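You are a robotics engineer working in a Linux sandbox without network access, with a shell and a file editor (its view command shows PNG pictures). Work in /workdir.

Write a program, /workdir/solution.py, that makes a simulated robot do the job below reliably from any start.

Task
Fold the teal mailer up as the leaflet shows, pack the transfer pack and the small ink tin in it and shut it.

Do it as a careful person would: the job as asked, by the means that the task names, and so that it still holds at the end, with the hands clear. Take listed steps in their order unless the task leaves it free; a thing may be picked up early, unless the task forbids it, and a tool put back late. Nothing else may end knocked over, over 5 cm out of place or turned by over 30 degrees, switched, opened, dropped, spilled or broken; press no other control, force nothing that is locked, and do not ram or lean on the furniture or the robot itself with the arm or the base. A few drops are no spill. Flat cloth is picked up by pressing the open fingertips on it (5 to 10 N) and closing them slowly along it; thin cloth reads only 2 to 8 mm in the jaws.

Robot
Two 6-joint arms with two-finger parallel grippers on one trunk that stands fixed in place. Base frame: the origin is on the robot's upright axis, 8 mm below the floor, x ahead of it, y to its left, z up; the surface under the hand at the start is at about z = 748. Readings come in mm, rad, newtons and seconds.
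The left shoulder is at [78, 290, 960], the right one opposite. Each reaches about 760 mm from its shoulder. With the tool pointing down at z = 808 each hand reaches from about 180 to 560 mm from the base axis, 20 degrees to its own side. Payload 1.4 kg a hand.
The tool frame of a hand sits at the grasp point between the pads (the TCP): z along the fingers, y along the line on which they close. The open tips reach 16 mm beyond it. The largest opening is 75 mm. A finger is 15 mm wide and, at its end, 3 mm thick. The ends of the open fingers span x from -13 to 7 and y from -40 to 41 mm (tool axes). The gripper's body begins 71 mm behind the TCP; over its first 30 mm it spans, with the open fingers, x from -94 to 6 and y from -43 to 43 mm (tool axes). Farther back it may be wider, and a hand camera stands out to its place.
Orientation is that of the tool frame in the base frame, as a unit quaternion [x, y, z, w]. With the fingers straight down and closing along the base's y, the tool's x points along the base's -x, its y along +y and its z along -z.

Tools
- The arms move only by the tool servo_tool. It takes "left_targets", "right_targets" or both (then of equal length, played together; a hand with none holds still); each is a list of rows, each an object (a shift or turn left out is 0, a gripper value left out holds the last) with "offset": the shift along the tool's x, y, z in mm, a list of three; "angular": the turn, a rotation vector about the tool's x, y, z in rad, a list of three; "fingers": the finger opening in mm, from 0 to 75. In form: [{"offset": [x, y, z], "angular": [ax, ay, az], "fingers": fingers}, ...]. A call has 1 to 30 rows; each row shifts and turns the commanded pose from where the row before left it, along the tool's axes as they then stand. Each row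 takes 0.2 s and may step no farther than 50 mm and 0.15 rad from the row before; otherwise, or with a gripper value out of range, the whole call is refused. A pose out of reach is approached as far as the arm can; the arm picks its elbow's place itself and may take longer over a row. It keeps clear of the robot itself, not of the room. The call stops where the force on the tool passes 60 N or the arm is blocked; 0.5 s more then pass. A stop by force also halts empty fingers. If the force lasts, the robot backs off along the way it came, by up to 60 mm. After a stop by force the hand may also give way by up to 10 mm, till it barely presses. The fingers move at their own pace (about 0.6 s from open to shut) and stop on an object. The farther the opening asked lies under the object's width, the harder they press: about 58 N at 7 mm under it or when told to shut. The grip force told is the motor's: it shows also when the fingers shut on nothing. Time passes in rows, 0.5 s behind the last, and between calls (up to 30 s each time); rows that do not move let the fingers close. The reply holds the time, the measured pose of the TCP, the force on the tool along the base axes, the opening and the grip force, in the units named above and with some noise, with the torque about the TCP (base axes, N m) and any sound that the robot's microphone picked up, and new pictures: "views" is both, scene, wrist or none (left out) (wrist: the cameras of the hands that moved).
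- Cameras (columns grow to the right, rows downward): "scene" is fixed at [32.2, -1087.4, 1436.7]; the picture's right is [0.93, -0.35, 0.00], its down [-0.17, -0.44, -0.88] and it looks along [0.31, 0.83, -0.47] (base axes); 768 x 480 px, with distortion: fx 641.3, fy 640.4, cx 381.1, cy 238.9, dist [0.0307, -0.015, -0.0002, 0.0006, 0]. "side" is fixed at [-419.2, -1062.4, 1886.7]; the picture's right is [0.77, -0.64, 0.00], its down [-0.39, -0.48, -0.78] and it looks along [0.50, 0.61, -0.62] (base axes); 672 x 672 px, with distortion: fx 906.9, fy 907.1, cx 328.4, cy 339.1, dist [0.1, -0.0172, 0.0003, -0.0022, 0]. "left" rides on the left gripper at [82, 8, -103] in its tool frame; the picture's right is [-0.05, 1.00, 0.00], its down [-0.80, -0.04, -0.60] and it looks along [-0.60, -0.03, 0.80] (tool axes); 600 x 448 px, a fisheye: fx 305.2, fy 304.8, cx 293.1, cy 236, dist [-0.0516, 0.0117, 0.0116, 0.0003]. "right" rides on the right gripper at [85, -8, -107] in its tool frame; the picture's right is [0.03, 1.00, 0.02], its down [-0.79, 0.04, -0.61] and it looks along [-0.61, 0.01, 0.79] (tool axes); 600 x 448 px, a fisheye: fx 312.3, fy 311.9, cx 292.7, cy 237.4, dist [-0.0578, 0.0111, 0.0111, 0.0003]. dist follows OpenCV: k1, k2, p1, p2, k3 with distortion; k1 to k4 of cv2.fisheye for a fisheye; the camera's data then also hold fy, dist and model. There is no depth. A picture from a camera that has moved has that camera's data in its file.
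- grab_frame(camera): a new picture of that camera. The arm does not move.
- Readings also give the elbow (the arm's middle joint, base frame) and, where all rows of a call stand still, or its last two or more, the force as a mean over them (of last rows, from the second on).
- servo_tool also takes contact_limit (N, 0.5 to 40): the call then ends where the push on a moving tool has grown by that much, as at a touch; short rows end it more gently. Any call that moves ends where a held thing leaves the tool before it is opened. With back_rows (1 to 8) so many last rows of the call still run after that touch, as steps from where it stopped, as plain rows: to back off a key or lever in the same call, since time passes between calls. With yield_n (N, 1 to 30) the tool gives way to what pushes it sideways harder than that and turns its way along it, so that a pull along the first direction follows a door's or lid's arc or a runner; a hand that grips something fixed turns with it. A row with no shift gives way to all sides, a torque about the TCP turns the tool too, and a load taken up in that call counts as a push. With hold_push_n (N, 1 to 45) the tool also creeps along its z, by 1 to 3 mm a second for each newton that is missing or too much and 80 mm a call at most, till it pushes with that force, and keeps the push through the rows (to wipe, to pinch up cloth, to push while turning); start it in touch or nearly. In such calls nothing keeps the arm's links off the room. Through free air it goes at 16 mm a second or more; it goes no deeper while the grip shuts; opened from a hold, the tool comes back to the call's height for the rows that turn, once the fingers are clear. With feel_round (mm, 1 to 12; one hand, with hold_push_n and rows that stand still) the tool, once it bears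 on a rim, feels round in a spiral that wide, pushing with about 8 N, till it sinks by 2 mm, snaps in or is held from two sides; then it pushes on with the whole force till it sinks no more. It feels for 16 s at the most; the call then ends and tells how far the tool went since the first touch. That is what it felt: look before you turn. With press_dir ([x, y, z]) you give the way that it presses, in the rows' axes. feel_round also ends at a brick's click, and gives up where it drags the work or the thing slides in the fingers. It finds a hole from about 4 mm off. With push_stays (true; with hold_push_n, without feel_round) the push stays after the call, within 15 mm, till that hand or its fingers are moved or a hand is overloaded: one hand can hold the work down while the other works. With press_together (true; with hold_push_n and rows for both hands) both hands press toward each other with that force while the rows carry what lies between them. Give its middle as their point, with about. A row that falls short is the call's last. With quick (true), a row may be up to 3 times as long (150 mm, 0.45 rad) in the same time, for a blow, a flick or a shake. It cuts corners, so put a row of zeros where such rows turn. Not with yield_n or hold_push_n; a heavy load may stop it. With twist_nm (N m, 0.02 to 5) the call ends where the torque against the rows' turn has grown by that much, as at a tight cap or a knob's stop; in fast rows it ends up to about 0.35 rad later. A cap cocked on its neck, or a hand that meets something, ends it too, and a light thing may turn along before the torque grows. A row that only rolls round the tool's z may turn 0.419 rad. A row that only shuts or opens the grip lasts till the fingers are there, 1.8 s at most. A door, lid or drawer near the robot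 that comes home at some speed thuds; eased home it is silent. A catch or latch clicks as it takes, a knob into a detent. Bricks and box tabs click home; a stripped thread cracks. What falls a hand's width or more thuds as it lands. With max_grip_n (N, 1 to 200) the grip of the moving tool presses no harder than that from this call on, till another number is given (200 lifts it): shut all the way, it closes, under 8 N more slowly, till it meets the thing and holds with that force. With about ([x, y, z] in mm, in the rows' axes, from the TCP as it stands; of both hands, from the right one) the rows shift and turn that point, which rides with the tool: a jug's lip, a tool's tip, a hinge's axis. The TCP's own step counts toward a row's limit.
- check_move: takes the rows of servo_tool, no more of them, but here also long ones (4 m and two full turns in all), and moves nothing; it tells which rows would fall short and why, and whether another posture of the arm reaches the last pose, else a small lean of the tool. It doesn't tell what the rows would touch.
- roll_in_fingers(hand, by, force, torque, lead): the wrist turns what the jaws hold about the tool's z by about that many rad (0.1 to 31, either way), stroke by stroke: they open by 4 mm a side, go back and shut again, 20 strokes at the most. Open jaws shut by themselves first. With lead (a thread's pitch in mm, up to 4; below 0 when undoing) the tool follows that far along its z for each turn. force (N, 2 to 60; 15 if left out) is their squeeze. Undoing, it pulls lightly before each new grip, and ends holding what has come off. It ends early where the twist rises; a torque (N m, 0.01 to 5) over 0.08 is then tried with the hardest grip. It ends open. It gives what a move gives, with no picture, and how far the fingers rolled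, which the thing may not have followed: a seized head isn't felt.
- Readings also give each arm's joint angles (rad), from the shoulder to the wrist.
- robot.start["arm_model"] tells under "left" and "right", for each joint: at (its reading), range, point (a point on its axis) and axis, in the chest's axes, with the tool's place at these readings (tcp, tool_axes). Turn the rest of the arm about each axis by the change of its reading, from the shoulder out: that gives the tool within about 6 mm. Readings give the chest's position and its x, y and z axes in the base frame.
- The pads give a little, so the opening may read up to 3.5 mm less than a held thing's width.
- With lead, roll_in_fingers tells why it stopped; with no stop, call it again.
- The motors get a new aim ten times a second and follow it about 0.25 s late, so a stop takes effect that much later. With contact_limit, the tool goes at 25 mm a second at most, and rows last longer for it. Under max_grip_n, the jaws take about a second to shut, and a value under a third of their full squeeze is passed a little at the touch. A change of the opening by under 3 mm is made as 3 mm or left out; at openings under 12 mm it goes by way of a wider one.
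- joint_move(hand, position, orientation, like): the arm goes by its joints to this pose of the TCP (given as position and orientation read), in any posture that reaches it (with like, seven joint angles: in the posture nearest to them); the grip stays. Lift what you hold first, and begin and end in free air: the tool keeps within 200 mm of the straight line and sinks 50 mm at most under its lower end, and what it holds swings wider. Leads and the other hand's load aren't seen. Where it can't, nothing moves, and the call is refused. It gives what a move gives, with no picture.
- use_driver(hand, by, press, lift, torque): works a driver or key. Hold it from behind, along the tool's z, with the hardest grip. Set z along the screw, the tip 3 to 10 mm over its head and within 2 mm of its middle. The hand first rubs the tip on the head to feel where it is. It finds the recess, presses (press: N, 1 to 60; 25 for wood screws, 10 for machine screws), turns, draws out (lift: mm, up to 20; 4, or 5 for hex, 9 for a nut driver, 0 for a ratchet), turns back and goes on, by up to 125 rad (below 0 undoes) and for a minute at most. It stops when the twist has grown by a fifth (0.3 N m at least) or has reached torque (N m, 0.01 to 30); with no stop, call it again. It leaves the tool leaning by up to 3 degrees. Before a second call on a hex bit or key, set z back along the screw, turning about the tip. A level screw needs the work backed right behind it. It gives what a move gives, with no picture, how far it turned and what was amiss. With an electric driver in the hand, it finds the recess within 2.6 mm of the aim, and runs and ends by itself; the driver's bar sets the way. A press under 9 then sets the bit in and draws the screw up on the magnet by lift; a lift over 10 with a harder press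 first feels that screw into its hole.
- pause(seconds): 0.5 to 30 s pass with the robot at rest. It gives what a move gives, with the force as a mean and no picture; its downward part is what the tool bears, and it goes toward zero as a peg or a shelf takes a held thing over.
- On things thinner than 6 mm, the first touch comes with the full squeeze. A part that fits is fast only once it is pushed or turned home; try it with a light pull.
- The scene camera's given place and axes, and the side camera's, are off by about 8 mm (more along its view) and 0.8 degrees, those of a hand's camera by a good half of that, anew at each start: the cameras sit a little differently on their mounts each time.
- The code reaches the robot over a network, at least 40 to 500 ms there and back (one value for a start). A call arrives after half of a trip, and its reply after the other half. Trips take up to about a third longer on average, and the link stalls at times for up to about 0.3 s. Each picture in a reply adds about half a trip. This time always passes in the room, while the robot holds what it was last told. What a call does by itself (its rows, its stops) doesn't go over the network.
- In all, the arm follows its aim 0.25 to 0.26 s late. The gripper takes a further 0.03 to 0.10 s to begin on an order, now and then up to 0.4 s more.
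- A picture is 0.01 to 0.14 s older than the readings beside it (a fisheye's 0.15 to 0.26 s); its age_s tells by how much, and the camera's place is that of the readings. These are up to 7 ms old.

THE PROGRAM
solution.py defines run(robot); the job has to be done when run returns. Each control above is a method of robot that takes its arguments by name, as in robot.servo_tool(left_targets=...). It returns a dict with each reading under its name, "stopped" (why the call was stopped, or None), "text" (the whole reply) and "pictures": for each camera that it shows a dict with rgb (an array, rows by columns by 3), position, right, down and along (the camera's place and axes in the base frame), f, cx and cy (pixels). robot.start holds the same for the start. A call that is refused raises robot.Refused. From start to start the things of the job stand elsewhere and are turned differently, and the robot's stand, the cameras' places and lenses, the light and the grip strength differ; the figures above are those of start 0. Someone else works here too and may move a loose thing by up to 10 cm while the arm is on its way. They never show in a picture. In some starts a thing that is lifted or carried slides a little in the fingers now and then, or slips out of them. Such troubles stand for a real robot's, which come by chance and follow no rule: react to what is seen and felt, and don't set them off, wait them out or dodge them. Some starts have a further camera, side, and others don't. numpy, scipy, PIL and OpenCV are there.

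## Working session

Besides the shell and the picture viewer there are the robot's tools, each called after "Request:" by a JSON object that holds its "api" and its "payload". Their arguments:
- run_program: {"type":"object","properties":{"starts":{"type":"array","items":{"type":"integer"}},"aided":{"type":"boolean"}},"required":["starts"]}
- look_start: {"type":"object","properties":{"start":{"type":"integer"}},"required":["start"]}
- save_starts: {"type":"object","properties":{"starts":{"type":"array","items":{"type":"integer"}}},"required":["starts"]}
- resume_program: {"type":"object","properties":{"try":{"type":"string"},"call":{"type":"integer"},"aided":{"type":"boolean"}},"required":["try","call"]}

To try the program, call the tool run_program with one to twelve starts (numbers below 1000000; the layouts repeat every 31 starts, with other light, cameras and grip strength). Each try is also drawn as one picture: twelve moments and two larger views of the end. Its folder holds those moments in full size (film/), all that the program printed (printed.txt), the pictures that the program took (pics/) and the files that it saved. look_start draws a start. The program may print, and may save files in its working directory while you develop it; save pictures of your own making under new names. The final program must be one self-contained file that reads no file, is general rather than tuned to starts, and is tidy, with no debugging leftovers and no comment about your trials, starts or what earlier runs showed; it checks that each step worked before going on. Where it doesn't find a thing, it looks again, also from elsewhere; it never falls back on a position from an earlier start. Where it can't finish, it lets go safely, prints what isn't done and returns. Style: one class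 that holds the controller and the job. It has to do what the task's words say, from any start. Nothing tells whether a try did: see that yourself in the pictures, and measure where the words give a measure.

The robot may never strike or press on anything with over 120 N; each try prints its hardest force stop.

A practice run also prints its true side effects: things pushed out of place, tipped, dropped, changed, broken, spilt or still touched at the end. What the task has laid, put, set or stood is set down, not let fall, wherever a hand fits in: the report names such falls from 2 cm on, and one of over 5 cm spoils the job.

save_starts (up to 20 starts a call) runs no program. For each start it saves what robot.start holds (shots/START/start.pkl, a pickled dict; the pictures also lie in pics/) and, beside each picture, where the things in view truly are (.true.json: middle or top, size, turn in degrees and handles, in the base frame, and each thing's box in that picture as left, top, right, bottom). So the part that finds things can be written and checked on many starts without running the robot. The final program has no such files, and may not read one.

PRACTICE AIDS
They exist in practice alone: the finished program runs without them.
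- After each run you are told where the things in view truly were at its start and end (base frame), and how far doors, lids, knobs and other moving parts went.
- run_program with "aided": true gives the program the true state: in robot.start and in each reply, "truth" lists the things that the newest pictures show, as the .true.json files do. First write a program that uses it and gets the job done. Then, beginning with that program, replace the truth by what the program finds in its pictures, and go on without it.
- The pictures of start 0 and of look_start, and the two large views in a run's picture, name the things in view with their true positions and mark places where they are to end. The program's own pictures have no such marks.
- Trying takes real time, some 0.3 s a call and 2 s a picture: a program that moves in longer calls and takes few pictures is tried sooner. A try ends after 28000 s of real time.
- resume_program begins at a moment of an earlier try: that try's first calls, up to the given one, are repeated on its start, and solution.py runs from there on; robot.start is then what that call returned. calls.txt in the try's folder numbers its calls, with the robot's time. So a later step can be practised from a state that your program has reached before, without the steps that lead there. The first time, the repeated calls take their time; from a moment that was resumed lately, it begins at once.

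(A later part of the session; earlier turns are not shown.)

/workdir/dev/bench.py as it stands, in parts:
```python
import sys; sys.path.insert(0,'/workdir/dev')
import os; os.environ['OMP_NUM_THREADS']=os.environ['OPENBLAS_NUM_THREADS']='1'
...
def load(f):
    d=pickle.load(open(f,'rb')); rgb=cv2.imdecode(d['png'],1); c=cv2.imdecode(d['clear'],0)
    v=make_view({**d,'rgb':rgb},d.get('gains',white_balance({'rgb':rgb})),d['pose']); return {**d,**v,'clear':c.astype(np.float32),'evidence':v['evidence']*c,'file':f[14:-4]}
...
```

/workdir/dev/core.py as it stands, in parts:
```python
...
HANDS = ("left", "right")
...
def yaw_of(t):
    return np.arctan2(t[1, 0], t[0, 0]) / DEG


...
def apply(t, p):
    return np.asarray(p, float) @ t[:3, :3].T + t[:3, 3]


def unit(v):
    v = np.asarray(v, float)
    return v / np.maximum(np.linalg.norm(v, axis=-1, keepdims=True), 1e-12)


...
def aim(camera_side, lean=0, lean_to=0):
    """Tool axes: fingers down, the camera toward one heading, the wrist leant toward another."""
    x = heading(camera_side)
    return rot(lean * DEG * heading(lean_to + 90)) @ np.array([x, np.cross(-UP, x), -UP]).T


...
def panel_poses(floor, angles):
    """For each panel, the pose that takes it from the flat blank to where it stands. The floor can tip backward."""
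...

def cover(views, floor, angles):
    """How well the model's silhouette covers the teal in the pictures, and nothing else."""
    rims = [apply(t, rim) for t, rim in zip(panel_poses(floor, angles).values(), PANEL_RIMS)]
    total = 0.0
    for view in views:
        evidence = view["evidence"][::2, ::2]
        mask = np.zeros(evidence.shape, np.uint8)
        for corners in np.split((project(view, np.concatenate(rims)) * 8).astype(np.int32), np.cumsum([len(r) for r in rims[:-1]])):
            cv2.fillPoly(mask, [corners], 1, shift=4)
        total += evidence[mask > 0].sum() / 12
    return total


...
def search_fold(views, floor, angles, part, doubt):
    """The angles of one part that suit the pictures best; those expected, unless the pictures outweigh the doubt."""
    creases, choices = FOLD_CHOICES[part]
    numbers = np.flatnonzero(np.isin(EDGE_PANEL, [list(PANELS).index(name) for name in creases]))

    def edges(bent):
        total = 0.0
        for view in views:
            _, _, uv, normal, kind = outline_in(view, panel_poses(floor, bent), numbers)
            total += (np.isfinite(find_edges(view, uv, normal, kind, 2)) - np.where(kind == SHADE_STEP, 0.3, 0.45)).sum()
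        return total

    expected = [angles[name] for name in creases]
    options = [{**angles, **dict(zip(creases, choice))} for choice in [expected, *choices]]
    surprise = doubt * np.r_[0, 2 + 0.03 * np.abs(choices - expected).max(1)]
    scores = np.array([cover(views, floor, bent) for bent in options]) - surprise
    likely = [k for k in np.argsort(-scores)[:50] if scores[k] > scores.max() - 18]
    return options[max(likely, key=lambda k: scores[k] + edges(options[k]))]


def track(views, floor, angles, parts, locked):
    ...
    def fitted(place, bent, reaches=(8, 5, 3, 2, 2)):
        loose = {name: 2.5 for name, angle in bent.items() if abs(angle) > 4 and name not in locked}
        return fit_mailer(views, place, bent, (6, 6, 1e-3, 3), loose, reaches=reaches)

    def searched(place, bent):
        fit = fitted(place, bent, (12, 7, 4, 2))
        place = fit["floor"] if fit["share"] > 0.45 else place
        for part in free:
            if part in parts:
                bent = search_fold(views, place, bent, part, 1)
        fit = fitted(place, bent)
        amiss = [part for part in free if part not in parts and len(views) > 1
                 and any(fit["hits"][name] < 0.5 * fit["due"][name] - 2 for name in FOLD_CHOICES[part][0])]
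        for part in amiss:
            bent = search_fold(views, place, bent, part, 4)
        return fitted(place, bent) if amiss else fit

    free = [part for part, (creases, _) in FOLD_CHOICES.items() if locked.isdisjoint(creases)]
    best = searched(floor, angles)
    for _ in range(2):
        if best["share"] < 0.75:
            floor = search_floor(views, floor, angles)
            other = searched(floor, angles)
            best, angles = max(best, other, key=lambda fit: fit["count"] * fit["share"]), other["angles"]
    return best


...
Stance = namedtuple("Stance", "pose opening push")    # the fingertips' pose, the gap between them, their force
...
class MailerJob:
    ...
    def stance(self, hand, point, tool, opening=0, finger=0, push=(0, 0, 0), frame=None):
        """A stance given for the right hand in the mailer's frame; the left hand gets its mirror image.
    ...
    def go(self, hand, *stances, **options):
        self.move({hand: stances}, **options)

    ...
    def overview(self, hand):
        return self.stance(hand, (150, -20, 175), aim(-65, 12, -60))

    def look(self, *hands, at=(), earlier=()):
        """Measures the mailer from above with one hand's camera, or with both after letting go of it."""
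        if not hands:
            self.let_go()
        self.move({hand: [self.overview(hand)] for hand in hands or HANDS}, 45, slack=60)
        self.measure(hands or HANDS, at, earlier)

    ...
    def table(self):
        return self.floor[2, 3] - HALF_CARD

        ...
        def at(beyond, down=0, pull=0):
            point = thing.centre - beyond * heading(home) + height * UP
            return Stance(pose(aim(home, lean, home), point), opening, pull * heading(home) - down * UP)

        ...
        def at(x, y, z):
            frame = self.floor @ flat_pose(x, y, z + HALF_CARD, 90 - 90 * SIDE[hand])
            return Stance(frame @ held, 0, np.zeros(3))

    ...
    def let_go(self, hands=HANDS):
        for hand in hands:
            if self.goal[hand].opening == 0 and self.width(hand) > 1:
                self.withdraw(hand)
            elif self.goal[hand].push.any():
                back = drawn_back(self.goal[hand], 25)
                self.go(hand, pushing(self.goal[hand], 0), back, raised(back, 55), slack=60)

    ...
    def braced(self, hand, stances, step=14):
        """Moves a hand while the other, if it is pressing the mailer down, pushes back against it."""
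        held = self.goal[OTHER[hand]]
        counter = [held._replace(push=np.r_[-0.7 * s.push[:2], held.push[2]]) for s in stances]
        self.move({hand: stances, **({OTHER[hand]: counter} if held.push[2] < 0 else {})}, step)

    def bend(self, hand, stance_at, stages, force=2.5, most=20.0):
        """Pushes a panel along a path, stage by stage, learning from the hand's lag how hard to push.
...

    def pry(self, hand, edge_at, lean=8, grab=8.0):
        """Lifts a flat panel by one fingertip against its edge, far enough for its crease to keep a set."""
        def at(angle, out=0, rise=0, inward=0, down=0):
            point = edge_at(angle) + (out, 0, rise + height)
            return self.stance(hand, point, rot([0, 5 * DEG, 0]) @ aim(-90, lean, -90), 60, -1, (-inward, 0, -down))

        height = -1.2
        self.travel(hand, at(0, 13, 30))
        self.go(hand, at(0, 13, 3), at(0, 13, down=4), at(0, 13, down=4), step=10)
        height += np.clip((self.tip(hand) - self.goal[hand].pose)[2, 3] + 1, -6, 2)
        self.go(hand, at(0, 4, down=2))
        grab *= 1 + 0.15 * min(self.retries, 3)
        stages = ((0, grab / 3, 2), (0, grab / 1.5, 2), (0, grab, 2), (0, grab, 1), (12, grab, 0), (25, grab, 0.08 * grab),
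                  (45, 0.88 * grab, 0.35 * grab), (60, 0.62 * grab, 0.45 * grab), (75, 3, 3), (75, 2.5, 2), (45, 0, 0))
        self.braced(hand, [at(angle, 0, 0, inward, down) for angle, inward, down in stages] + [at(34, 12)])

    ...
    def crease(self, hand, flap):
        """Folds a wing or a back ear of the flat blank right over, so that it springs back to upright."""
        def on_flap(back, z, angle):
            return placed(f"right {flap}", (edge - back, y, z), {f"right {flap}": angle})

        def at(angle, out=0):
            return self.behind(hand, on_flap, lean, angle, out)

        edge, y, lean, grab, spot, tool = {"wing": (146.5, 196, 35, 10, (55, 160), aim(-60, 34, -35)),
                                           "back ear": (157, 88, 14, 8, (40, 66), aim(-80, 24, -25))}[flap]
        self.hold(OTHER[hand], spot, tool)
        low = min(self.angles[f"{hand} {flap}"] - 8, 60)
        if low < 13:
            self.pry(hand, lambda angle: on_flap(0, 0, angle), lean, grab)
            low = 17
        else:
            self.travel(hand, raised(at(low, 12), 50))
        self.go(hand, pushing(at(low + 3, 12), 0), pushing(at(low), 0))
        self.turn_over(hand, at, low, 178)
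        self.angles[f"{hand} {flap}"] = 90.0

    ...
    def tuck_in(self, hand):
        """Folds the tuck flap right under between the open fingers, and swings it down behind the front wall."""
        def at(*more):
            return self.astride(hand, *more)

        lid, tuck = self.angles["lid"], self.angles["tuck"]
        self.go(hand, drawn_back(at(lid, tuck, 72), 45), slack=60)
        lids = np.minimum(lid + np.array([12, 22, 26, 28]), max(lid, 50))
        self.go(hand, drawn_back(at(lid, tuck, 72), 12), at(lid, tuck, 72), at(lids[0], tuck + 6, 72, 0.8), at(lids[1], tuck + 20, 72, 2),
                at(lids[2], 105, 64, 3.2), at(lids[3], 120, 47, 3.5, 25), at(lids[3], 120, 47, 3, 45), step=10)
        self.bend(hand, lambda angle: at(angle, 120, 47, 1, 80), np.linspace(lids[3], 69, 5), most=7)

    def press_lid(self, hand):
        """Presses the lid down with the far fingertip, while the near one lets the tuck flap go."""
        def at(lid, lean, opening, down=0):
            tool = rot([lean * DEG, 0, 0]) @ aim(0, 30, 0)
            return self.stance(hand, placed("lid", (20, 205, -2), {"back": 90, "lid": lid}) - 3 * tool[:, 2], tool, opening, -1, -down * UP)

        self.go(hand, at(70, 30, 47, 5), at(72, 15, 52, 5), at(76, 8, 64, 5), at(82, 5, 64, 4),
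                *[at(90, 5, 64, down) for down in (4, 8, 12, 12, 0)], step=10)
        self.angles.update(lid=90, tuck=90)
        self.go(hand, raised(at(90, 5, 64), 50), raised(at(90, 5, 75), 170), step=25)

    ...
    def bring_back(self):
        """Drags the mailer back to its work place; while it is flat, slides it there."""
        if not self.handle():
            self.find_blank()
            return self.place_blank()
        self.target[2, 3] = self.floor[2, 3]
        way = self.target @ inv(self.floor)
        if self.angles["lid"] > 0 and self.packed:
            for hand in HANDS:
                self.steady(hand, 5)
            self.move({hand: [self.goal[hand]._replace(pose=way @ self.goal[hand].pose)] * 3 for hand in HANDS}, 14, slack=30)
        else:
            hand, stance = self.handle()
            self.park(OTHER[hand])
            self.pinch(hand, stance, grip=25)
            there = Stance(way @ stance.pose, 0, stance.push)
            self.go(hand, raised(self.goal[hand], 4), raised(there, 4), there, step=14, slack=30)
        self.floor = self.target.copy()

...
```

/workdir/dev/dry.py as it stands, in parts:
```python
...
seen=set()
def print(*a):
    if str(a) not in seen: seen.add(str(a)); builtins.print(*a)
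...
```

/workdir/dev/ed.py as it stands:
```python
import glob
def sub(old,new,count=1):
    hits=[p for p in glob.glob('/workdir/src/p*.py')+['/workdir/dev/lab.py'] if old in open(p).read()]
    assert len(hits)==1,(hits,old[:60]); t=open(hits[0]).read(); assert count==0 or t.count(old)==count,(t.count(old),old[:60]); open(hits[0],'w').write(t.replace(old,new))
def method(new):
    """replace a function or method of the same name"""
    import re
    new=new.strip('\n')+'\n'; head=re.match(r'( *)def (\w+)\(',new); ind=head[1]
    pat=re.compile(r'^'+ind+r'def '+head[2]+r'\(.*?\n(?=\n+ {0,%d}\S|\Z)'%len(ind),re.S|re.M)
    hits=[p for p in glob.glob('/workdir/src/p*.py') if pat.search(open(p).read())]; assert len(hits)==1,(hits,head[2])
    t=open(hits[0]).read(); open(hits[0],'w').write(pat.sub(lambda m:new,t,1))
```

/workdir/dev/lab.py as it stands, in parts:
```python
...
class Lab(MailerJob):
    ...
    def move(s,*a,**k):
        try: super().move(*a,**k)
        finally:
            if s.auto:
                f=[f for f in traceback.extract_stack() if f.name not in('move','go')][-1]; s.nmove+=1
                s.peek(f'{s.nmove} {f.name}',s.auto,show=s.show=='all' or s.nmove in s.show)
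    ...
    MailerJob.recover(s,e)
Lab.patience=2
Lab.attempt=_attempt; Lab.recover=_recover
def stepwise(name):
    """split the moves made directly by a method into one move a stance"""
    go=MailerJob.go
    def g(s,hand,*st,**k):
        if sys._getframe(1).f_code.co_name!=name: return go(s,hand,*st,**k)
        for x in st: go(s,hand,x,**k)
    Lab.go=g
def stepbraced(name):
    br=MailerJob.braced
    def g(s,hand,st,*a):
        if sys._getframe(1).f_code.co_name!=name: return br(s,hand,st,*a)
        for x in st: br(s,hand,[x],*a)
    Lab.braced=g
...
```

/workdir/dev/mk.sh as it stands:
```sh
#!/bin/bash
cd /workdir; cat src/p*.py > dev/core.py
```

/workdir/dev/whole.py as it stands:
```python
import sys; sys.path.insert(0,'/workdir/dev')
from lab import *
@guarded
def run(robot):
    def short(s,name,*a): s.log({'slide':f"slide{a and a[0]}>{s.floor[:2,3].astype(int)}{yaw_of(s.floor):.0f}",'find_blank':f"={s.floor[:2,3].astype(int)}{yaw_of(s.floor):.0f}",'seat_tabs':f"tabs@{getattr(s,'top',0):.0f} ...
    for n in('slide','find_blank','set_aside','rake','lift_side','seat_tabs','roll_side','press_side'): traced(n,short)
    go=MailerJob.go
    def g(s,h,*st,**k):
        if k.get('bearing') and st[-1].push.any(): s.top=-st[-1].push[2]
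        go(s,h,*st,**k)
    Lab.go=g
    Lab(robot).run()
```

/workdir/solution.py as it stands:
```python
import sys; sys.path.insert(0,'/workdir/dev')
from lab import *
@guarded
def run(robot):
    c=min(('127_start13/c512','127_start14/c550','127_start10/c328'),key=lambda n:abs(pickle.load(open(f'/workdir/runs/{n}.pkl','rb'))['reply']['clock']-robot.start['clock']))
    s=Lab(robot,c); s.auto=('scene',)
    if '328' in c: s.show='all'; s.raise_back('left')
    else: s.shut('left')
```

```bash
cd /tmp; time python3 /workdir/dev/bench.py a 1 | tail -1; cd /workdir; cat > /tmp/e.py <<'E'
import sys; sys.path.insert(0,'/workdir/dev')
from ed import *
sub('''def cover(views, floor, angles):
    """How well the model's silhouette covers the teal in the pictures, and nothing else."""
    rims = [apply(t, rim) for t, rim in zip(panel_poses(floor, angles).values(), PANEL_RIMS)]
    total = 0.0
''','''def cover(views, floor, angles):
    """How well the model's silhouette covers the teal in the pictures and nothing else, with no card under the table."""
    rims = [apply(t, rim) for t, rim in zip(panel_poses(floor, angles).values(), PANEL_RIMS)]
    total = 2 * min(0.0, np.concatenate(rims)[:, 2].min() - floor[2, 3] + 3) * (abs(angles["floor"]) < 3)
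''')
sub('''        fit = fitted(place, bent)
        amiss = [part for part in free if part not in parts and len(views) > 1
                 and any(fit["hits"][name] < 0.5 * fit["due"][name] - 2 for name in FOLD_CHOICES[part][0])]
        for part in amiss:
            bent = search_fold(views, place, bent, part, 4)
        return fitted(place, bent) if amiss else fit
''','''        fit = fitted(place, bent)
        for _ in range(2):
            amiss = [part for part in free if (part in parts or len(views) > 1 or fit["share"] < 0.75)
                     and any(fit["hits"][name] < 0.6 * fit["due"][name] - 3 for name in FOLD_CHOICES[part][0])]
            if not amiss:
                break
            place = fit["floor"] if fit["share"] > 0.45 else place
            for part in amiss:
                bent = search_fold(views, place, bent, part, 1 if part in parts else 4)
            fit = max(fit, fitted(place, bent), key=merit)
        return fit
''')
sub('''max(best, other, key=lambda fit: fit["count"] * fit["share"])''','''max(best, other, key=merit)''')
sub('''    def searched(place, bent):''','''    def merit(fit):
        return fit["count"] * fit["share"]

    def searched(place, bent):''')
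sub('scores[k] > scores.max() - 18]','scores[k] > scores.max() - 40]')
E
python3 /tmp/e.py; cd /tmp; time python3 /workdir/dev/bench.py b 1 a
```

```text
 565 cases 35 bad; mean time 0.4 max 5
121s6 218 find_mailer F+10 Rfe-12 0.94 ->  0.99 ; 121s6 228 attempt F+10 Rfe-13 0.93 -> F+9 0.97 ; 127s10 358 find_mailer F+30 Lbe+21 Lw-9 Ro+46 0.7 -> Lbe-17 Ro+45 0.88 ; 127s6 265 attempt F+33 Lfe-15 0.72 ->  0.96 ; 127s6 270 hold F+33 Lfe-18 0.63 -> F+33 Lfe-18 xy+9 0.63 ; 
 565 cases 33 bad; mean time 0.4 max 13
real	2m1.311s
user	3m56.046s
sys	0m2.701s

real	2m8.621s
user	4m12.033s
sys	0m2.349s
```

```bash
cd /workdir; cat > /tmp/e.py <<'E'
import sys; sys.path.insert(0,'/workdir/dev')
from ed import *
method('''    def overview(self, hand, parts=()):
        """The stance for looking at the mailer; nearer to the robot where that takes in a part that is to be seen."""
        near = self.angles["front"] < 38 and any("front" in part for part in parts)
        return self.stance(hand, (150, -20 - 40 * near, 175), aim(-65, 12 - 8 * near, -60))
''')
sub('{hand: [self.overview(hand)] for hand in hands or HANDS}','{hand: [self.overview(hand, at)] for hand in hands or HANDS}')
E
python3 /tmp/e.py; sed -i 's/^Lab.patience=2/Lab.patience=5/' dev/lab.py; cp dev/whole.py solution.py; python3 dev/dry.py 2 2>&1 | grep -v "card\|SHELF\|arms 2"
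```

```text
The mailer is folded, packed and shut.
dry done
```

Request:
{"api": "run_program", "payload": {"starts": [16,17,18,22], "aided": true}}

```text
start 16: the program ran to its end; ended at 1058 s after 609 calls; force stops 0; side effects: none; picture: runs/132_start16/film.png
truly, at the start (base frame, mm): teal mailer middle [393.0, -168.0, 740.0], turned -118.0 degrees; transfer pack middle [494.0, 206.0, 747.0], turned 141.0 degrees; teal mailer inside top [397.0, -170.0, 741.0], turned -118.0 degrees; small ink tin middle [388.0, -503.0, 747.0], turned -167.0 degrees; teal mailer right inner wall middle [298.0, -349.0, 740.0], turned to 0.0 degrees (shut 90.0, open 0.0); teal mailer right wall top middle [314.0, -318.0, 740.0], turned to 0.0 degrees (shut 90.0, open 0.0); teal mailer right outer wall middle [330.0, -288.0, 740.0], turned to 0.0 degrees (shut 90.0, open 0.0); teal mailer right back ear middle [415.0, -324.0, 740.0], turned to 0.0 degrees (shut 90.0, open 0.0); teal mailer right front ear middle [253.0, -238.0, 740.0], turned to -0.0 degrees (shut 90.0, open 0.0); teal mailer right lid wing middle [503.0, -357.0, 740.0], turned to 0.0 degrees (shut 90.0, open 0.0)
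truly, at the end (base frame, mm): teal mailer middle [445.0, -2.0, 740.0], turned -94.0 degrees; transfer pack middle [443.0, 25.0, 750.0], turned 86.0 degrees; teal mailer inside top [449.0, -3.0, 741.0], turned -94.0 degrees; small ink tin middle [437.0, -55.0, 750.0], turned -47.0 degrees; teal mailer right wall top middle [439.0, -102.0, 803.0], turned to 88.8 degrees (shut 90.0, open 0.0); teal mailer left wall top middle [451.0, 98.0, 803.0], turned to 90.2 degrees (shut 90.0, open 0.0); teal mailer right front ear middle [405.0, -100.0, 771.0], turned to 89.5 degrees (shut 90.0, open 0.0); teal mailer left front ear middle [417.0, 100.0, 771.0], turned to 89.5 degrees (shut 90.0, open 0.0); teal mailer right outer wall middle [439.0, -106.0, 772.0], turned to 89.6 degrees (shut 90.0, open 0.0); teal mailer right lid wing middle [440.0, -95.0, 777.0], turned to 89.1 degrees (shut 90.0, open 0.0); teal mailer right inner wall middle [439.0, -99.0, 772.0], turned to 90.5 degrees (shut 90.0, open 0.0); teal mailer left outer wall middle [452.0, 101.0, 772.0], turned to 89.6 degrees (shut 90.0, open 0.0); teal mailer left lid wing middle [452.0, 88.0, 777.0], turned to 93.6 degrees (shut 90.0, open 0.0); teal mailer left inner wall middle [451.0, 94.0, 772.0], turned to 89.2 degrees (shut 90.0, open 0.0); teal mailer right back ear middle [472.0, -104.0, 770.0], turned to 89.6 degrees (shut 90.0, open 0.0); teal mailer left back ear middle [485.0, 95.0, 770.0], turned to 89.6 degrees (shut 90.0, open 0.0)
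truly, parts that move: teal mailer right inner wall turns from 90 (shut) to 0 (open) degrees: 0 at the start, 0 to 111.6 on the way, 90.5 at the end; teal mailer right wall top turns from 90 (shut) to 0 (open) degrees: 0 at the start, 0 to 94.4 on the way, 88.8 at the end; teal mailer right outer wall turns from 90 (shut) to 0 (open) degrees: 0 at the start, 0 to 90.5 on the way, 89.6 at the end; teal mailer right back ear turns from 90 (shut) to 0 (open) degrees: 0 at the start, 0 to 172 on the way, 89.6 at the end; teal mailer right front ear turns from 90 (shut) to 0 (open) degrees: -0 at the start, -78.9 to 162.2 on the way, 89.5 at the end; teal mailer right lid wing turns from 90 (shut) to 0 (open) degrees: 0 at the start, 0 to 172 on the way, 89.1 at the end; teal mailer left front ear turns from 90 (shut) to 0 (open) degrees: -0 at the start, -78.9 to 161.5 on the way, 89.5 at the end; teal mailer front wall turns from 90 (shut) to 0 (open) degrees: 0 at the start, 0 to 161.8 on the way, 89.2 at the end
The mailer is folded, packed and shut.

start 17: the program ran to its end; ended at 898 s after 528 calls; force stops 0; side effects: none; picture: runs/132_start17/film.png
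truly, at the start (base frame, mm): teal mailer middle [428.0, -88.0, 743.0], turned -150.0 degrees; transfer pack middle [318.0, 235.0, 750.0], turned -60.0 degrees; teal mailer inside top [430.0, -91.0, 745.0], turned -150.0 degrees; small ink tin middle [336.0, -408.0, 750.0], turned 22.0 degrees; teal mailer right front ear middle [272.0, -73.0, 743.0], turned to -0.0 degrees (shut 90.0, open 0.0); teal mailer front wall middle [382.0, -8.0, 743.0], turned to 0.0 degrees (shut 90.0, open 0.0); teal mailer right back ear middle [364.0, -231.0, 743.0], turned to 0.0 degrees (shut 90.0, open 0.0); teal mailer right wall top middle [281.0, -173.0, 743.0], turned to 0.0 degrees (shut 90.0, open 0.0); teal mailer right outer wall middle [312.0, -156.0, 743.0], turned to 0.0 degrees (shut 90.0, open 0.0); teal mailer right inner wall middle [252.0, -190.0, 743.0], turned to 0.0 degrees (shut 90.0, open 0.0); teal mailer right lid wing middle [422.0, -306.0, 743.0], turned to 0.0 degrees (shut 90.0, open 0.0); teal mailer back wall middle [475.0, -168.0, 743.0], turned to -0.0 degrees (shut 90.0, open 0.0); teal mailer left front ear middle [492.0, 56.0, 743.0], turned to -0.0 degrees (shut 90.0, open 0.0); teal mailer lid middle [521.0, -247.0, 743.0], turned to -0.0 degrees (shut 90.0, open 0.0); teal mailer left outer wall middle [545.0, -20.0, 743.0], turned to 0.0 degrees (shut 90.0, open 0.0); teal mailer tuck flap middle [565.0, -323.0, 743.0], turned to -0.0 degrees (shut 90.0, open 0.0)
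truly, at the end (base frame, mm): teal mailer middle [417.0, 3.0, 743.0], turned -91.0 degrees; transfer pack middle [413.0, 32.0, 753.0], turned -92.0 degrees; teal mailer inside top [421.0, 3.0, 745.0], turned -91.0 degrees; small ink tin middle [413.0, -55.0, 753.0], turned 133.0 degrees; teal mailer left wall top middle [419.0, 103.0, 806.0], turned to 88.1 degrees (shut 90.0, open 0.0); teal mailer right wall top middle [415.0, -97.0, 806.0], turned to 88.2 degrees (shut 90.0, open 0.0); teal mailer left front ear middle [385.0, 104.0, 774.0], turned to 89.5 degrees (shut 90.0, open 0.0); teal mailer right front ear middle [381.0, -97.0, 774.0], turned to 89.5 degrees (shut 90.0, open 0.0); teal mailer left outer wall middle [419.0, 106.0, 775.0], turned to 89.6 degrees (shut 90.0, open 0.0); teal mailer right outer wall middle [415.0, -101.0, 775.0], turned to 89.6 degrees (shut 90.0, open 0.0); teal mailer left lid wing middle [419.0, 95.0, 780.0], turned to 89.1 degrees (shut 90.0, open 0.0); teal mailer right lid wing middle [415.0, -89.0, 780.0], turned to 89.4 degrees (shut 90.0, open 0.0); teal mailer left inner wall middle [419.0, 99.0, 775.0], turned to 91.3 degrees (shut 90.0, open 0.0); teal mailer right inner wall middle [415.0, -94.0, 775.0], turned to 91.1 degrees (shut 90.0, open 0.0); teal mailer right back ear middle [448.0, -98.0, 773.0], turned to 89.6 degrees (shut 90.0, open 0.0); teal mailer left back ear middle [453.0, 102.0, 773.0], turned to 89.6 degrees (shut 90.0, open 0.0)
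truly, parts that move: teal mailer right front ear turns from 90 (shut) to 0 (open) degrees: -0 at the start, -78.9 to 161.7 on the way, 89.5 at the end; teal mailer front wall turns from 90 (shut) to 0 (open) degrees: 0 at the start, 0 to 161.7 on the way, 89.2 at the end; teal mailer right back ear turns from 90 (shut) to 0 (open) degrees: 0 at the start, 0 to 172 on the way, 89.6 at the end; teal mailer right wall top turns from 90 (shut) to 0 (open) degrees: 0 at the start, 0 to 97.6 on the way, 88.2 at the end; teal mailer right outer wall turns from 90 (shut) to 0 (open) degrees: 0 at the start, 0 to 90.4 on the way, 89.6 at the end; teal mailer right inner wall turns from 90 (shut) to 0 (open) degrees: 0 at the start, 0 to 112.7 on the way, 91.1 at the end; teal mailer right lid wing turns from 90 (shut) to 0 (open) degrees: 0 at the start, 0 to 172 on the way, 89.4 at the end; teal mailer back wall turns from 90 (shut) to 0 (open) degrees: -0 at the start, -0 to 91.3 on the way, 91.2 at the end
The mailer is folded, packed and shut.

start 18: the program ran to its end; ended at 1061 s after 543 calls; force stops 0; side effects: none; picture: runs/132_start18/film.png
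truly, at the start (base frame, mm): teal mailer middle [427.0, 128.0, 750.0], turned -60.0 degrees; transfer pack middle [467.0, 399.0, 758.0], turned -61.0 degrees; teal mailer inside top [431.0, 130.0, 751.0], turned -60.0 degrees; small ink tin middle [425.0, -123.0, 758.0], turned 123.0 degrees; teal mailer left wall top middle [343.0, 275.0, 750.0], turned to 0.0 degrees (shut 90.0, open 0.0); teal mailer left inner wall middle [326.0, 305.0, 750.0], turned to 0.0 degrees (shut 90.0, open 0.0); teal mailer left outer wall middle [360.0, 245.0, 750.0], turned to 0.0 degrees (shut 90.0, open 0.0); teal mailer left front ear middle [284.0, 192.0, 750.0], turned to -0.0 degrees (shut 90.0, open 0.0); teal mailer left back ear middle [443.0, 284.0, 750.0], turned to 0.0 degrees (shut 90.0, open 0.0); teal mailer front wall middle [347.0, 82.0, 750.0], turned to 0.0 degrees (shut 90.0, open 0.0); teal mailer back wall middle [508.0, 174.0, 750.0], turned to -0.0 degrees (shut 90.0, open 0.0); teal mailer left lid wing middle [530.0, 320.0, 750.0], turned to 0.0 degrees (shut 90.0, open 0.0); teal mailer lid middle [587.0, 220.0, 750.0], turned to -0.0 degrees (shut 90.0, open 0.0); teal mailer right front ear middle [412.0, -28.0, 750.0], turned to -0.0 degrees (shut 90.0, open 0.0); teal mailer right outer wall middle [495.0, 11.0, 750.0], turned to 0.0 degrees (shut 90.0, open 0.0); teal mailer right back ear middle [571.0, 63.0, 750.0], turned to 0.0 degrees (shut 90.0, open 0.0)
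truly, at the end (base frame, mm): teal mailer middle [421.0, -1.0, 750.0], turned -91.0 degrees; transfer pack middle [419.0, 29.0, 761.0], turned -93.0 degrees; teal mailer inside top [425.0, -1.0, 751.0], turned -91.0 degrees; small ink tin middle [417.0, -58.0, 761.0], turned -173.0 degrees; teal mailer right wall top middle [419.0, -101.0, 813.0], turned to 88.1 degrees (shut 90.0, open 0.0); teal mailer left wall top middle [424.0, 99.0, 813.0], turned to 88.5 degrees (shut 90.0, open 0.0); teal mailer left front ear middle [389.0, 100.0, 780.0], turned to 89.5 degrees (shut 90.0, open 0.0); teal mailer right front ear middle [384.0, -101.0, 780.0], turned to 89.5 degrees (shut 90.0, open 0.0); teal mailer left outer wall middle [424.0, 102.0, 782.0], turned to 89.6 degrees (shut 90.0, open 0.0); teal mailer right outer wall middle [419.0, -105.0, 782.0], turned to 89.6 degrees (shut 90.0, open 0.0); teal mailer right lid wing middle [419.0, -94.0, 787.0], turned to 89.1 degrees (shut 90.0, open 0.0); teal mailer left lid wing middle [424.0, 88.0, 787.0], turned to 95.6 degrees (shut 90.0, open 0.0); teal mailer left inner wall middle [423.0, 95.0, 782.0], turned to 90.8 degrees (shut 90.0, open 0.0); teal mailer right inner wall middle [419.0, -98.0, 782.0], turned to 91.3 degrees (shut 90.0, open 0.0); teal mailer right back ear middle [452.0, -102.0, 780.0], turned to 89.6 degrees (shut 90.0, open 0.0); teal mailer left back ear middle [457.0, 98.0, 780.0], turned to 89.6 degrees (shut 90.0, open 0.0)
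truly, parts that move: teal mailer left wall top turns from 90 (shut) to 0 (open) degrees: 0 at the start, 0 to 98.3 on the way, 88.5 at the end; teal mailer left inner wall turns from 90 (shut) to 0 (open) degrees: 0 at the start, 0 to 110.1 on the way, 90.8 at the end; teal mailer left outer wall turns from 90 (shut) to 0 (open) degrees: 0 at the start, 0 to 90.4 on the way, 89.6 at the end; teal mailer left front ear turns from 90 (shut) to 0 (open) degrees: -0 at the start, -72.3 to 161.8 on the way, 89.5 at the end; teal mailer left back ear turns from 90 (shut) to 0 (open) degrees: 0 at the start, 0 to 172 on the way, 89.6 at the end; teal mailer front wall turns from 90 (shut) to 0 (open) degrees: 0 at the start, 0 to 159.5 on the way, 89.2 at the end; teal mailer back wall turns from 90 (shut) to 0 (open) degrees: -0 at the start, -0 to 91.2 on the way, 91.2 at the end; teal mailer left lid wing turns from 90 (shut) to 0 (open) degrees: 0 at the start, 0 to 172 on the way, 95.6 at the end
The mailer is folded, packed and shut.

start 22: the program ran to its end; ended at 1026 s after 524 calls; force stops 0; side effects: none; picture: runs/132_start22/film.png
truly, at the start (base frame, mm): teal mailer middle [412.0, -23.0, 740.0], turned -178.0 degrees; transfer pack middle [419.0, 359.0, 748.0], turned -161.0 degrees; teal mailer inside top [412.0, -27.0, 742.0], turned -178.0 degrees; small ink tin middle [377.0, -481.0, 747.0], turned 55.0 degrees; teal mailer right front ear middle [282.0, 64.0, 740.0], turned to -0.0 degrees (shut 90.0, open 0.0); teal mailer front wall middle [409.0, 69.0, 740.0], turned to 0.0 degrees (shut 90.0, open 0.0); teal mailer right outer wall middle [277.0, -28.0, 740.0], turned to 0.0 degrees (shut 90.0, open 0.0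); teal mailer right wall top middle [242.0, -29.0, 740.0], turned to 0.0 degrees (shut 90.0, open 0.0); teal mailer right inner wall middle [208.0, -30.0, 740.0], turned to 0.0 degrees (shut 90.0, open 0.0); teal mailer left front ear middle [536.0, 72.0, 740.0], turned to -0.0 degrees (shut 90.0, open 0.0); teal mailer right back ear middle [287.0, -119.0, 740.0], turned to 0.0 degrees (shut 90.0, open 0.0); teal mailer tuck flap middle [420.0, -296.0, 740.0], turned to -0.0 degrees (shut 90.0, open 0.0); teal mailer back wall middle [415.0, -117.0, 740.0], turned to -0.0 degrees (shut 90.0, open 0.0); teal mailer left outer wall middle [547.0, -19.0, 740.0], turned to 0.0 degrees (shut 90.0, open 0.0); teal mailer left wall top middle [582.0, -18.0, 740.0], turned to 0.0 degrees (shut 90.0, open 0.0); teal mailer right lid wing middle [302.0, -212.0, 740.0], turned to 0.0 degrees (shut 90.0, open 0.0)
truly, at the end (base frame, mm): teal mailer middle [402.0, 8.0, 740.0], turned -92.0 degrees; transfer pack middle [399.0, 40.0, 751.0], turned 88.0 degrees; teal mailer inside top [406.0, 8.0, 742.0], turned -92.0 degrees; small ink tin middle [397.0, -47.0, 750.0], turned 173.0 degrees; teal mailer left wall top middle [405.0, 108.0, 803.0], turned to 88.4 degrees (shut 90.0, open 0.0); teal mailer right wall top middle [399.0, -92.0, 803.0], turned to 85.9 degrees (shut 90.0, open 0.0); teal mailer left front ear middle [370.0, 109.0, 771.0], turned to 89.5 degrees (shut 90.0, open 0.0); teal mailer left outer wall middle [405.0, 111.0, 772.0], turned to 89.6 degrees (shut 90.0, open 0.0); teal mailer left lid wing middle [405.0, 98.0, 777.0], turned to 94.7 degrees (shut 90.0, open 0.0); teal mailer left inner wall middle [405.0, 104.0, 772.0], turned to 90.9 degrees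 (shut 90.0, open 0.0); teal mailer right front ear middle [364.0, -91.0, 771.0], turned to 89.5 degrees (shut 90.0, open 0.0); teal mailer right outer wall middle [398.0, -96.0, 772.0], turned to 89.6 degrees (shut 90.0, open 0.0); teal mailer right lid wing middle [399.0, -84.0, 777.0], turned to 89.1 degrees (shut 90.0, open 0.0); teal mailer right inner wall middle [399.0, -88.0, 773.0], turned to 93.4 degrees (shut 90.0, open 0.0); teal mailer left back ear middle [438.0, 107.0, 770.0], turned to 89.6 degrees (shut 90.0, open 0.0); teal mailer right back ear middle [432.0, -93.0, 770.0], turned to 89.6 degrees (shut 90.0, open 0.0)
truly, parts that move: teal mailer right front ear turns from 90 (shut) to 0 (open) degrees: -0 at the start, -69.9 to 161.9 on the way, 89.5 at the end; teal mailer front wall turns from 90 (shut) to 0 (open) degrees: 0 at the start, 0 to 158.7 on the way, 89.2 at the end; teal mailer right outer wall turns from 90 (shut) to 0 (open) degrees: 0 at the start, 0 to 90.4 on the way, 89.6 at the end; teal mailer right wall top turns from 90 (shut) to 0 (open) degrees: 0 at the start, 0 to 87.4 on the way, 85.9 at the end; teal mailer right inner wall turns from 90 (shut) to 0 (open) degrees: 0 at the start, 0 to 122.9 on the way, 93.4 at the end; teal mailer left front ear turns from 90 (shut) to 0 (open) degrees: -0 at the start, -69.8 to 161.7 on the way, 89.5 at the end; teal mailer right back ear turns from 90 (shut) to 0 (open) degrees: 0 at the start, 0 to 172 on the way, 89.6 at the end; teal mailer tuck flap turns from 90 (shut) to 0 (open) degrees: -0 at the start, -2.9 to 130.4 on the way, 88.6 at the end
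The mailer is folded, packed and shut.
```

```bash
cd /workdir; ./S 4
```

```text
## 132_start16 set_aside =[365 -166]-118 slide20>[400 0]-90 =[408 1]-93 >calibrate >L wing >R wing @138 Lw=94 >lift_front R lift_front 168 ERR Rfe+5 >lift_front R lift_front 185 Rfe=32 @192 F=23 >raise_front R @207 F=48 @216 Rfe=-0 @232 F=90 Lfe=-41 Rfe=-41 >turn_ear L @237 Rw=94 @246 Lfe=7 >turn_ear L @260 Lfe=85 >turn_ear R @274 Rfe=7 >turn_ear R @288 Rfe=86 >L back ear @293 | box[1 4] @311 Lbe=93 >R back ear @334 Rbe=93 >fold_side R @354 B=90 lid=-40 Lbe=90 Rbe=90 lift_side KEY stopped in row 17 (R) L the tool click, click tabs@19 roll_side @388 lid=-35 Rfe=90 Rt=81 Ri=99 ERR Rt+9 press_side @396 Ro=90 Rt=89 @402 Ri=90 >fold_side L @411 Rw=88 lift_side KEY stopped in row 1 (L) L the tool tabs@51 roll_side @462 lid=-39 Lfe=90 Lo=90 Lt=74 Li=105 ERR Lt+6 click, click press_side @471 Lt=91 Li=89 | box[4 1] ERR Lt-10 >pack pack >put_in pack filled 7312 [-27 -4 10] [505 -32 7] >pack tin >put_in tin filled 9328 [-27 -4 10] [53 -4 10] >shut L shut 538 lid=6 tuck=63 ERR tuck+7 @552 tuck=52 >bring_back >bring_back >bring_back >shut L shut 590 lid=50
The mailer is folded, packed and shut. 
## 132_start17 set_aside =[416 -90]-150 slide20>[400 0]-90 =[411 -2]-93 (flat ok) >fold_side R @333 B=91 lid=-39 Lbe=88 Lw=81 Rbe=89 lift_side click, click tabs@19 roll_side @366 Rfe=90 Rt=80 Ri=99 ERR Rt+9 press_side @374 Ro=90 Rt=88 @380 Ri=92 >fold_side L @389 Rw=89 lift_side @406 Lw=94 | box[-1 4] ERR Lw-12 KEY stopped in row 17 (L) L the tool click, click tabs@19 roll_side @424 Lfe=90 Lo=90 Lt=90 Li=90 ERR Lt-14 press_side @432 ERR Lt-17 >bring_back @448 Lw=89 >pack pack >put_in pack filled 7696 [-29 -5 10] [410 -80 7] >pack tin >put_in tin filled 10048 [-29 -5 10] [57 -4 10] >shut L shut 509 lid=6 tuck=63
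The mailer is folded, packed and shut. 
## 132_start18 set_aside =[412 129]-59 set_aside =[413 130]-59 slide18>[400 0]-90 =[401 -1]-89 (flat ok) >fold_side R @354 B=90 lid=-39 Lbe=86 Lw=91 Rbe=90 ERR Lbe+9 lift_side @371 Lbe=89 ERR F-5 Lbe+5 click, click tabs@19 roll_side @387 Lbe=95 Ro=90 Rt=82 Ri=97 Rw=82 yaw2 ERR Rt+7 Rw+13 0.75 press_side @395 Rfe=90 Rt=89 ERR Rw+13 @401 Ri=90 | box[0 4] >fold_side L @410 | box[-1 4] lift_side @427 Lw=95 | box[0 5] click, click tabs@19 roll_side @443 Lfe=90 Lo=90 Lt=86 Li=93 ERR Lt-5 press_side @451 ERR Lt-7 @457 Lbe=90 >pack pack >put_in pack filled 6480 [-30 -2 11] [322 6 8] >pack tin >put_in tin filled 9184 [-30 -3 11] [57 -2 11] >shut L shut 524 lid=5 tuck=63 Rw=88 ERR lid+7 tuck-13 Rw-6 @538 ERR Rw-7
The mailer is folded, packed and shut. 
## 132_start22 slide21>[368 47]-138 =[368 48]-138 slide20>[396 15]-90 =[393 14]-94 (flat ok) >fold_side R @329 B=77 lid=-30 Lbe=90 Rbe=89 ERR F-5 lift_side @347 B=84 | box[1 4] ERR F-6 click, click tabs@45 roll_side @372 Lfe=80 Rfe=90 Rt=83 Ri=96 ERR Lfe+6 press_side @380 Ro=90 Rt=87 ERR Lfe+6 Rt-8 @386 Ri=92 >fold_side L @395 Rw=90 ERR lid-5 lift_side @412 Lfe=86 Lt=25 Li=3 ERR Lfe-5 KEY stopped in row 1 (L) L the tool click, click tabs@19 roll_side @429 Lfe=90 Lo=90 Lt=82 Li=97 ERR Lt-6 press_side @437 B=87 lid=-34 Lt=89 Li=91 ERR Lt-12 >pack pack >put_in pack filled 6416 [-32 -4 11] [491 -16 7] >pack tin >put_in tin @485 lid=-30 filled 8960 [-32 -4 11] [55 -2 10] >shut L shut 504 B=90 lid=4 tuck=63 Rw=87 ERR tuck-14 KEY stopped in row 1 (L) L the tool
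The mailer is folded, packed and shut. 
```

```bash
cd /workdir; tail -14 runs/132_start16/log.txt; cd /tmp; python3 - <<'E'
import sys; sys.path.insert(0,'/workdir/dev')
from lab import *
for f in sorted(glob.glob('/workdir/runs/132_start16/c[56][0-9][0-9].pkl')):
    d=pickle.load(open(f,'rb')); print(f[-8:],d['floor'][:3,3],round(yaw_of(d['floor'])),round(d['angles']['lid']),round(d['angles']['tuck']),d['truth']['teal mailer']['centre'],d['truth']['teal mailer']['yaw'])
E
sed -n '/def work_place/,/def slide/p' /workdir/src/p5_placing.py
```

```text
filled 9328 [-27.  -4.  10.] [53. -4. 10.]
attempt 523  | box[0 3] yaw-0   
>> shut left
shut 538 lid=6 tuck=63 | box[1 3] yaw0  ERR tuck+7 
attempt 552 tuck=52 | box[2 0] yaw0   
>> bring_back
attempt 563  | box[2 2] yaw-0   
>> bring_back
attempt 574  | box[2 1] yaw-0   
>> bring_back
attempt 585  | box[2 1] yaw-0   
>> shut left
shut 590 lid=50 | box[0 1] yaw-0   
attempt 604  | box[1 2] yaw-1   
c500.pkl [414.8   1.1 745.7] -93 -39 0 [446.0, 0.0, 740.0] -93.0
c519.pkl [414.6  -0.4 745.7] -93 -39 0 [446.0, 0.0, 740.0] -93.0
c523.pkl [414.8  -0.3 745.7] -93 -39 0 [446.0, 0.0, 740.0] -93.0
c538.pkl [416.4  -3.3 745.7] -94 2 70 [447.0, -4.0, 740.0] -94.0
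c552.pkl [418.7  -2.2 745.7] -94 52 48 [447.0, -4.0, 740.0] -94.0
c563.pkl [417.5  -2.2 745.7] -94 52 51 [447.0, -4.0, 740.0] -94.0
c574.pkl [417.1  -2.4 745.7] -94 51 51 [446.0, -4.0, 740.0] -94.0
c585.pkl [416.7  -2.5 745.7] -94 51 51 [446.0, -4.0, 740.0] -94.0
c590.pkl [417.2  -3.4 745.7] -94 51 50 [446.0, -3.0, 740.0] -94.0
c604.pkl [414.9  -1.3 745.7] -93 94 88 [445.0, -2.0, 740.0] -94.0
    def work_place(self):
        """The place nearest to the handiest one where the blank has room and its floor lies on the table."""
        def cost(place):
            crowded = max(0, 10 - look_up(self.room, apply(place, RIM)).min())
            over = max(0, 4 - look_up(self.ground, apply(place, np.c_[PANELS["floor"][3], np.zeros(4)])).min())
            return np.linalg.norm(place[:2, 3] - (WORK_X, 0)) + 3 * abs(yaw_of(place) + 90) + 3 * crowded + 1.2 * over

        return min((flat_pose(WORK_X + x, y, self.floor[2, 3], yaw) for x in range(-4, 13, 4) for y in range(-30, 31, 15)
                    for yaw in (-96, -93, -90, -87, -84)), key=cost)

    def astray(self):
        """How far the mailer is from its work place. Ahead and back count most, as the arms' reach is tight there."""
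        x, y = (self.floor - self.target)[:2, 3]
        return max(abs(x), 1.3 * (WORK_X - self.floor[0, 3]), 0.7 * abs(y), 2.7 * abs(wrap(yaw_of(self.floor) - yaw_of(self.target))))

    def slide(self, cage, places):
```

```bash
cd /workdir; cat > /tmp/e.py <<'E'
import sys; sys.path.insert(0,'/workdir/dev')
from ed import *
sub('''            self.move({hand: [self.goal[hand]._replace(pose=way @ self.goal[hand].pose)] * 3 for hand in HANDS}, 14, slack=30)
''','''            self.move({hand: [Stance(way @ place, opening, push + 2.6 * unit((way @ place - place)[:3, 3]))] * 3
                       for hand, (place, opening, push) in self.goal.items()}, 14, slack=30)
''')
E
python3 /tmp/e.py; cat > solution.py <<'E'
import sys; sys.path.insert(0,'/workdir/dev')
from lab import *
@guarded
def run(robot):
    s=Lab(robot,'132_start16/c538'); s.go('left', s.stance('left', (130, -20, 235), aim(0, 32, 0), 60), slack=60)
    s.auto=('scene',); s.show=(6,8,9,10,11,12,13,14)
    s.tuck_in('left'); s.let_go(['right']); stepwise('press_lid'); s.press_lid('left')
E
python3 dev/dry.py 2>&1 | grep -v "card\|SHELF\|arms 2"
```

```text
dry done
```

Request:
{"api": "resume_program", "payload": {"try": "132_start16", "call": 538, "aided": true}}

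```text
start 16: the program ran to its end; ended at 946 s after 37 calls; force stops 0; side effects: none; picture: runs/133_start16/film.png
truly, at the start (base frame, mm): teal mailer middle [393.0, -168.0, 740.0], turned -118.0 degrees; transfer pack middle [494.0, 206.0, 747.0], turned 141.0 degrees; teal mailer inside top [397.0, -170.0, 741.0], turned -118.0 degrees; small ink tin middle [388.0, -503.0, 747.0], turned -167.0 degrees; teal mailer right inner wall middle [298.0, -349.0, 740.0], turned to 0.0 degrees (shut 90.0, open 0.0); teal mailer right wall top middle [314.0, -318.0, 740.0], turned to 0.0 degrees (shut 90.0, open 0.0); teal mailer right outer wall middle [330.0, -288.0, 740.0], turned to 0.0 degrees (shut 90.0, open 0.0); teal mailer right back ear middle [415.0, -324.0, 740.0], turned to 0.0 degrees (shut 90.0, open 0.0); teal mailer right front ear middle [253.0, -238.0, 740.0], turned to -0.0 degrees (shut 90.0, open 0.0); teal mailer right lid wing middle [503.0, -357.0, 740.0], turned to 0.0 degrees (shut 90.0, open 0.0)
truly, at the end (base frame, mm): teal mailer middle [447.0, -4.0, 740.0], turned -94.0 degrees; transfer pack middle [445.0, 24.0, 750.0], turned 85.0 degrees; teal mailer inside top [451.0, -4.0, 741.0], turned -94.0 degrees; small ink tin middle [438.0, -56.0, 750.0], turned -47.0 degrees; teal mailer right wall top middle [440.0, -104.0, 803.0], turned to 89.1 degrees (shut 90.0, open 0.0); teal mailer right lid wing middle [441.0, -96.0, 777.0], turned to 89.1 degrees (shut 90.0, open 0.0); teal mailer right outer wall middle [439.0, -107.0, 772.0], turned to 89.6 degrees (shut 90.0, open 0.0); teal mailer right front ear middle [405.0, -101.0, 771.0], turned to 89.5 degrees (shut 90.0, open 0.0); teal mailer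 right inner wall middle [440.0, -100.0, 772.0], turned to 90.2 degrees (shut 90.0, open 0.0); teal mailer right back ear middle [473.0, -106.0, 770.0], turned to 89.6 degrees (shut 90.0, open 0.0); teal mailer lid middle [448.0, -4.0, 801.0], turned to 91.5 degrees (shut 90.0, open 0.0); teal mailer tuck flap middle [389.0, 1.0, 770.0], turned to 88.1 degrees (shut 90.0, open 0.0); teal mailer front wall middle [386.0, 1.0, 771.0], turned to 89.3 degrees (shut 90.0, open 0.0); teal mailer back wall middle [508.0, -9.0, 772.0], turned to 90.7 degrees (shut 90.0, open 0.0); teal mailer left wall top middle [455.0, 96.0, 803.0], turned to 90.4 degrees (shut 90.0, open 0.0); teal mailer left lid wing middle [455.0, 86.0, 777.0], turned to 93.7 degrees (shut 90.0, open 0.0)
truly, parts that move: teal mailer right inner wall turns from 90 (shut) to 0 (open) degrees: 0 at the start, 0 to 111.6 on the way, 90.2 at the end; teal mailer right wall top turns from 90 (shut) to 0 (open) degrees: 0 at the start, 0 to 94.4 on the way, 89.1 at the end; teal mailer right outer wall turns from 90 (shut) to 0 (open) degrees: 0 at the start, 0 to 90.5 on the way, 89.6 at the end; teal mailer right back ear turns from 90 (shut) to 0 (open) degrees: 0 at the start, 0 to 172 on the way, 89.6 at the end; teal mailer right front ear turns from 90 (shut) to 0 (open) degrees: -0 at the start, -78.9 to 162.2 on the way, 89.5 at the end; teal mailer right lid wing turns from 90 (shut) to 0 (open) degrees: 0 at the start, 0 to 172 on the way, 89.1 at the end; teal mailer left front ear turns from 90 (shut) to 0 (open) degrees: -0 at the start, -78.9 to 161.5 on the way, 89.5 at the end; teal mailer front wall turns from 90 (shut) to 0 (open) degrees: 0 at the start, 0 to 161.8 on the way, 89.3 at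 the end
```

```bash
cd /workdir; ./L | sed 's/ r\[.*//'
```

```text
133_start16
1 tuck_in | B=90 F=89 lid=6 tuck=63 Lt=91 Lw=94 Rbe=90 Rfe=90 Ro=90 Rt=89 Ri=90 Rw=87 | box[1 3 0] l[48 57 239] e[0 3 2] f[1 -7 -2] w72
2 tuck_in | lid=29 tuck=113 Li=89 | box[1 3 0] l[25 -1 139] e[3 -3 5] f[0 2 5] w47 g2
3 braced | lid=39 | box[1 3 0] l[25 -13 128] e[3 -4 4] f[-1 2 5] w47 g2
4 braced | lid=63 tuck=99 Lfe=90 | box[1 3 0] l[28 -34 99] e[5 -15 -11] f[-1 2 5] w47 g2
5 braced | | box[1 3 0] l[27 -37 99] e[5 -12 3] f[4 -6 17] w47
6 braced | F=91 lid=69 tuck=95 | box[1 3 0] l[28 -38 95] e[5 -9 14] f[17 -24 35] w46
7 let_go | lid=75 tuck=109 Lo=90 | box[1 3 0] l[28 -35 77] e[5 -6 -4] f[4 -5 12] w46
8 g | tuck=104 | box[1 3 0] l[27 -37 78] e[5 -2 -5] f[1 -3 2] w48 g4
9 g | F=89 lid=77 tuck=99 | box[1 3 0] l[27 -41 78] e[6 0 -8] f[1 -3 4] w52 g1
10 g | lid=79 | box[1 3 0] l[27 -45 77] e[5 3 -6] f[1 -2 3] w64 g1
11 g | lid=84 tuck=95 | box[1 3 0] l[26 -47 72] e[5 4 -4] f[1 0 2] w64 g1
12 g | lid=92 tuck=88 | box[1 3 0] l[25 -48 62] e[4 4 -3] f[0 -1 4] w64
13 g | Rw=89 | box[1 3 0] l[26 -49 60] e[5 3 -5] f[1 -3 7] w64 g1
14 g | | box[1 3 0] l[27 -50 59] e[5 2 -6] f[2 -2 12] w64
15 g | | box[1 3 0] l[27 -50 59] e[5 2 -6] f[1 -1 12] w64
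16 g | | box[1 3 0] l[24 -47 65] e[3 4 0] f[0 2 -2] w64
17 g | | box[1 3 0] l[24 -49 113] e[2 2 -2] f[0 0 -2] w64
18 g | | box[1 3 0] l[20 -58 232] e[-1 -1 -2] f[0 0 -1] w73
```

```bash
cd /workdir; cat > /tmp/e.py <<'E'
import sys; sys.path.insert(0,'/workdir/dev')
from ed import *
sub('''at(lids[3], 120, 47, 3.5, 25), at(lids[3], 120, 47, 3, 45), step=10)
        self.bend(hand, lambda angle: at(angle, 120, 47, 1, 80), np.linspace(lids[3], 69, 5), most=7)
''','''at(lids[3], 123, 44, 3.8, 25), at(lids[3], 123, 44, 3.8, 45), step=10)
        self.braced(hand, [at(angle, 123, 44, 4.2, 60) for angle in np.linspace(lids[3], 70, 8)] + [at(70, 121, 44, 4.2, 75)] * 2, 10)
''')
sub('at(70, 30, 47, 5), at(72, 15, 52, 5)','at(70, 30, 44, 5), at(72, 15, 50, 5)')
sub('def pry(self, hand, edge_at, lean=8, grab=8.0)','def pry(self, hand, edge_at, lean=8, grab=9.6)')
sub('(146.5, 196, 35, 10, (55','(146.5, 196, 35, 11.5, (55')
sub('(157, 88, 14, 8, (40','(157, 88, 14, 9, (40')
sub('grab *= 1 + 0.15 * min','grab *= 1 + 0.12 * min')
E
python3 /tmp/e.py; cat > solution.py <<'E'
import sys; sys.path.insert(0,'/workdir/dev')
from lab import *
@guarded
def run(robot):
    s=Lab(robot,'132_start16/c538'); s.go('left', s.stance('left', (130, -20, 235), aim(0, 32, 0), 60), slack=60)
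    s.auto=('scene',); stepbraced('tuck_in')
    s.tuck_in('left'); s.let_go(['right']); s.press_lid('left')
E
python3 dev/dry.py 2>&1 | grep -v "card\|SHELF\|arms 2"
```

```text
dry done
```

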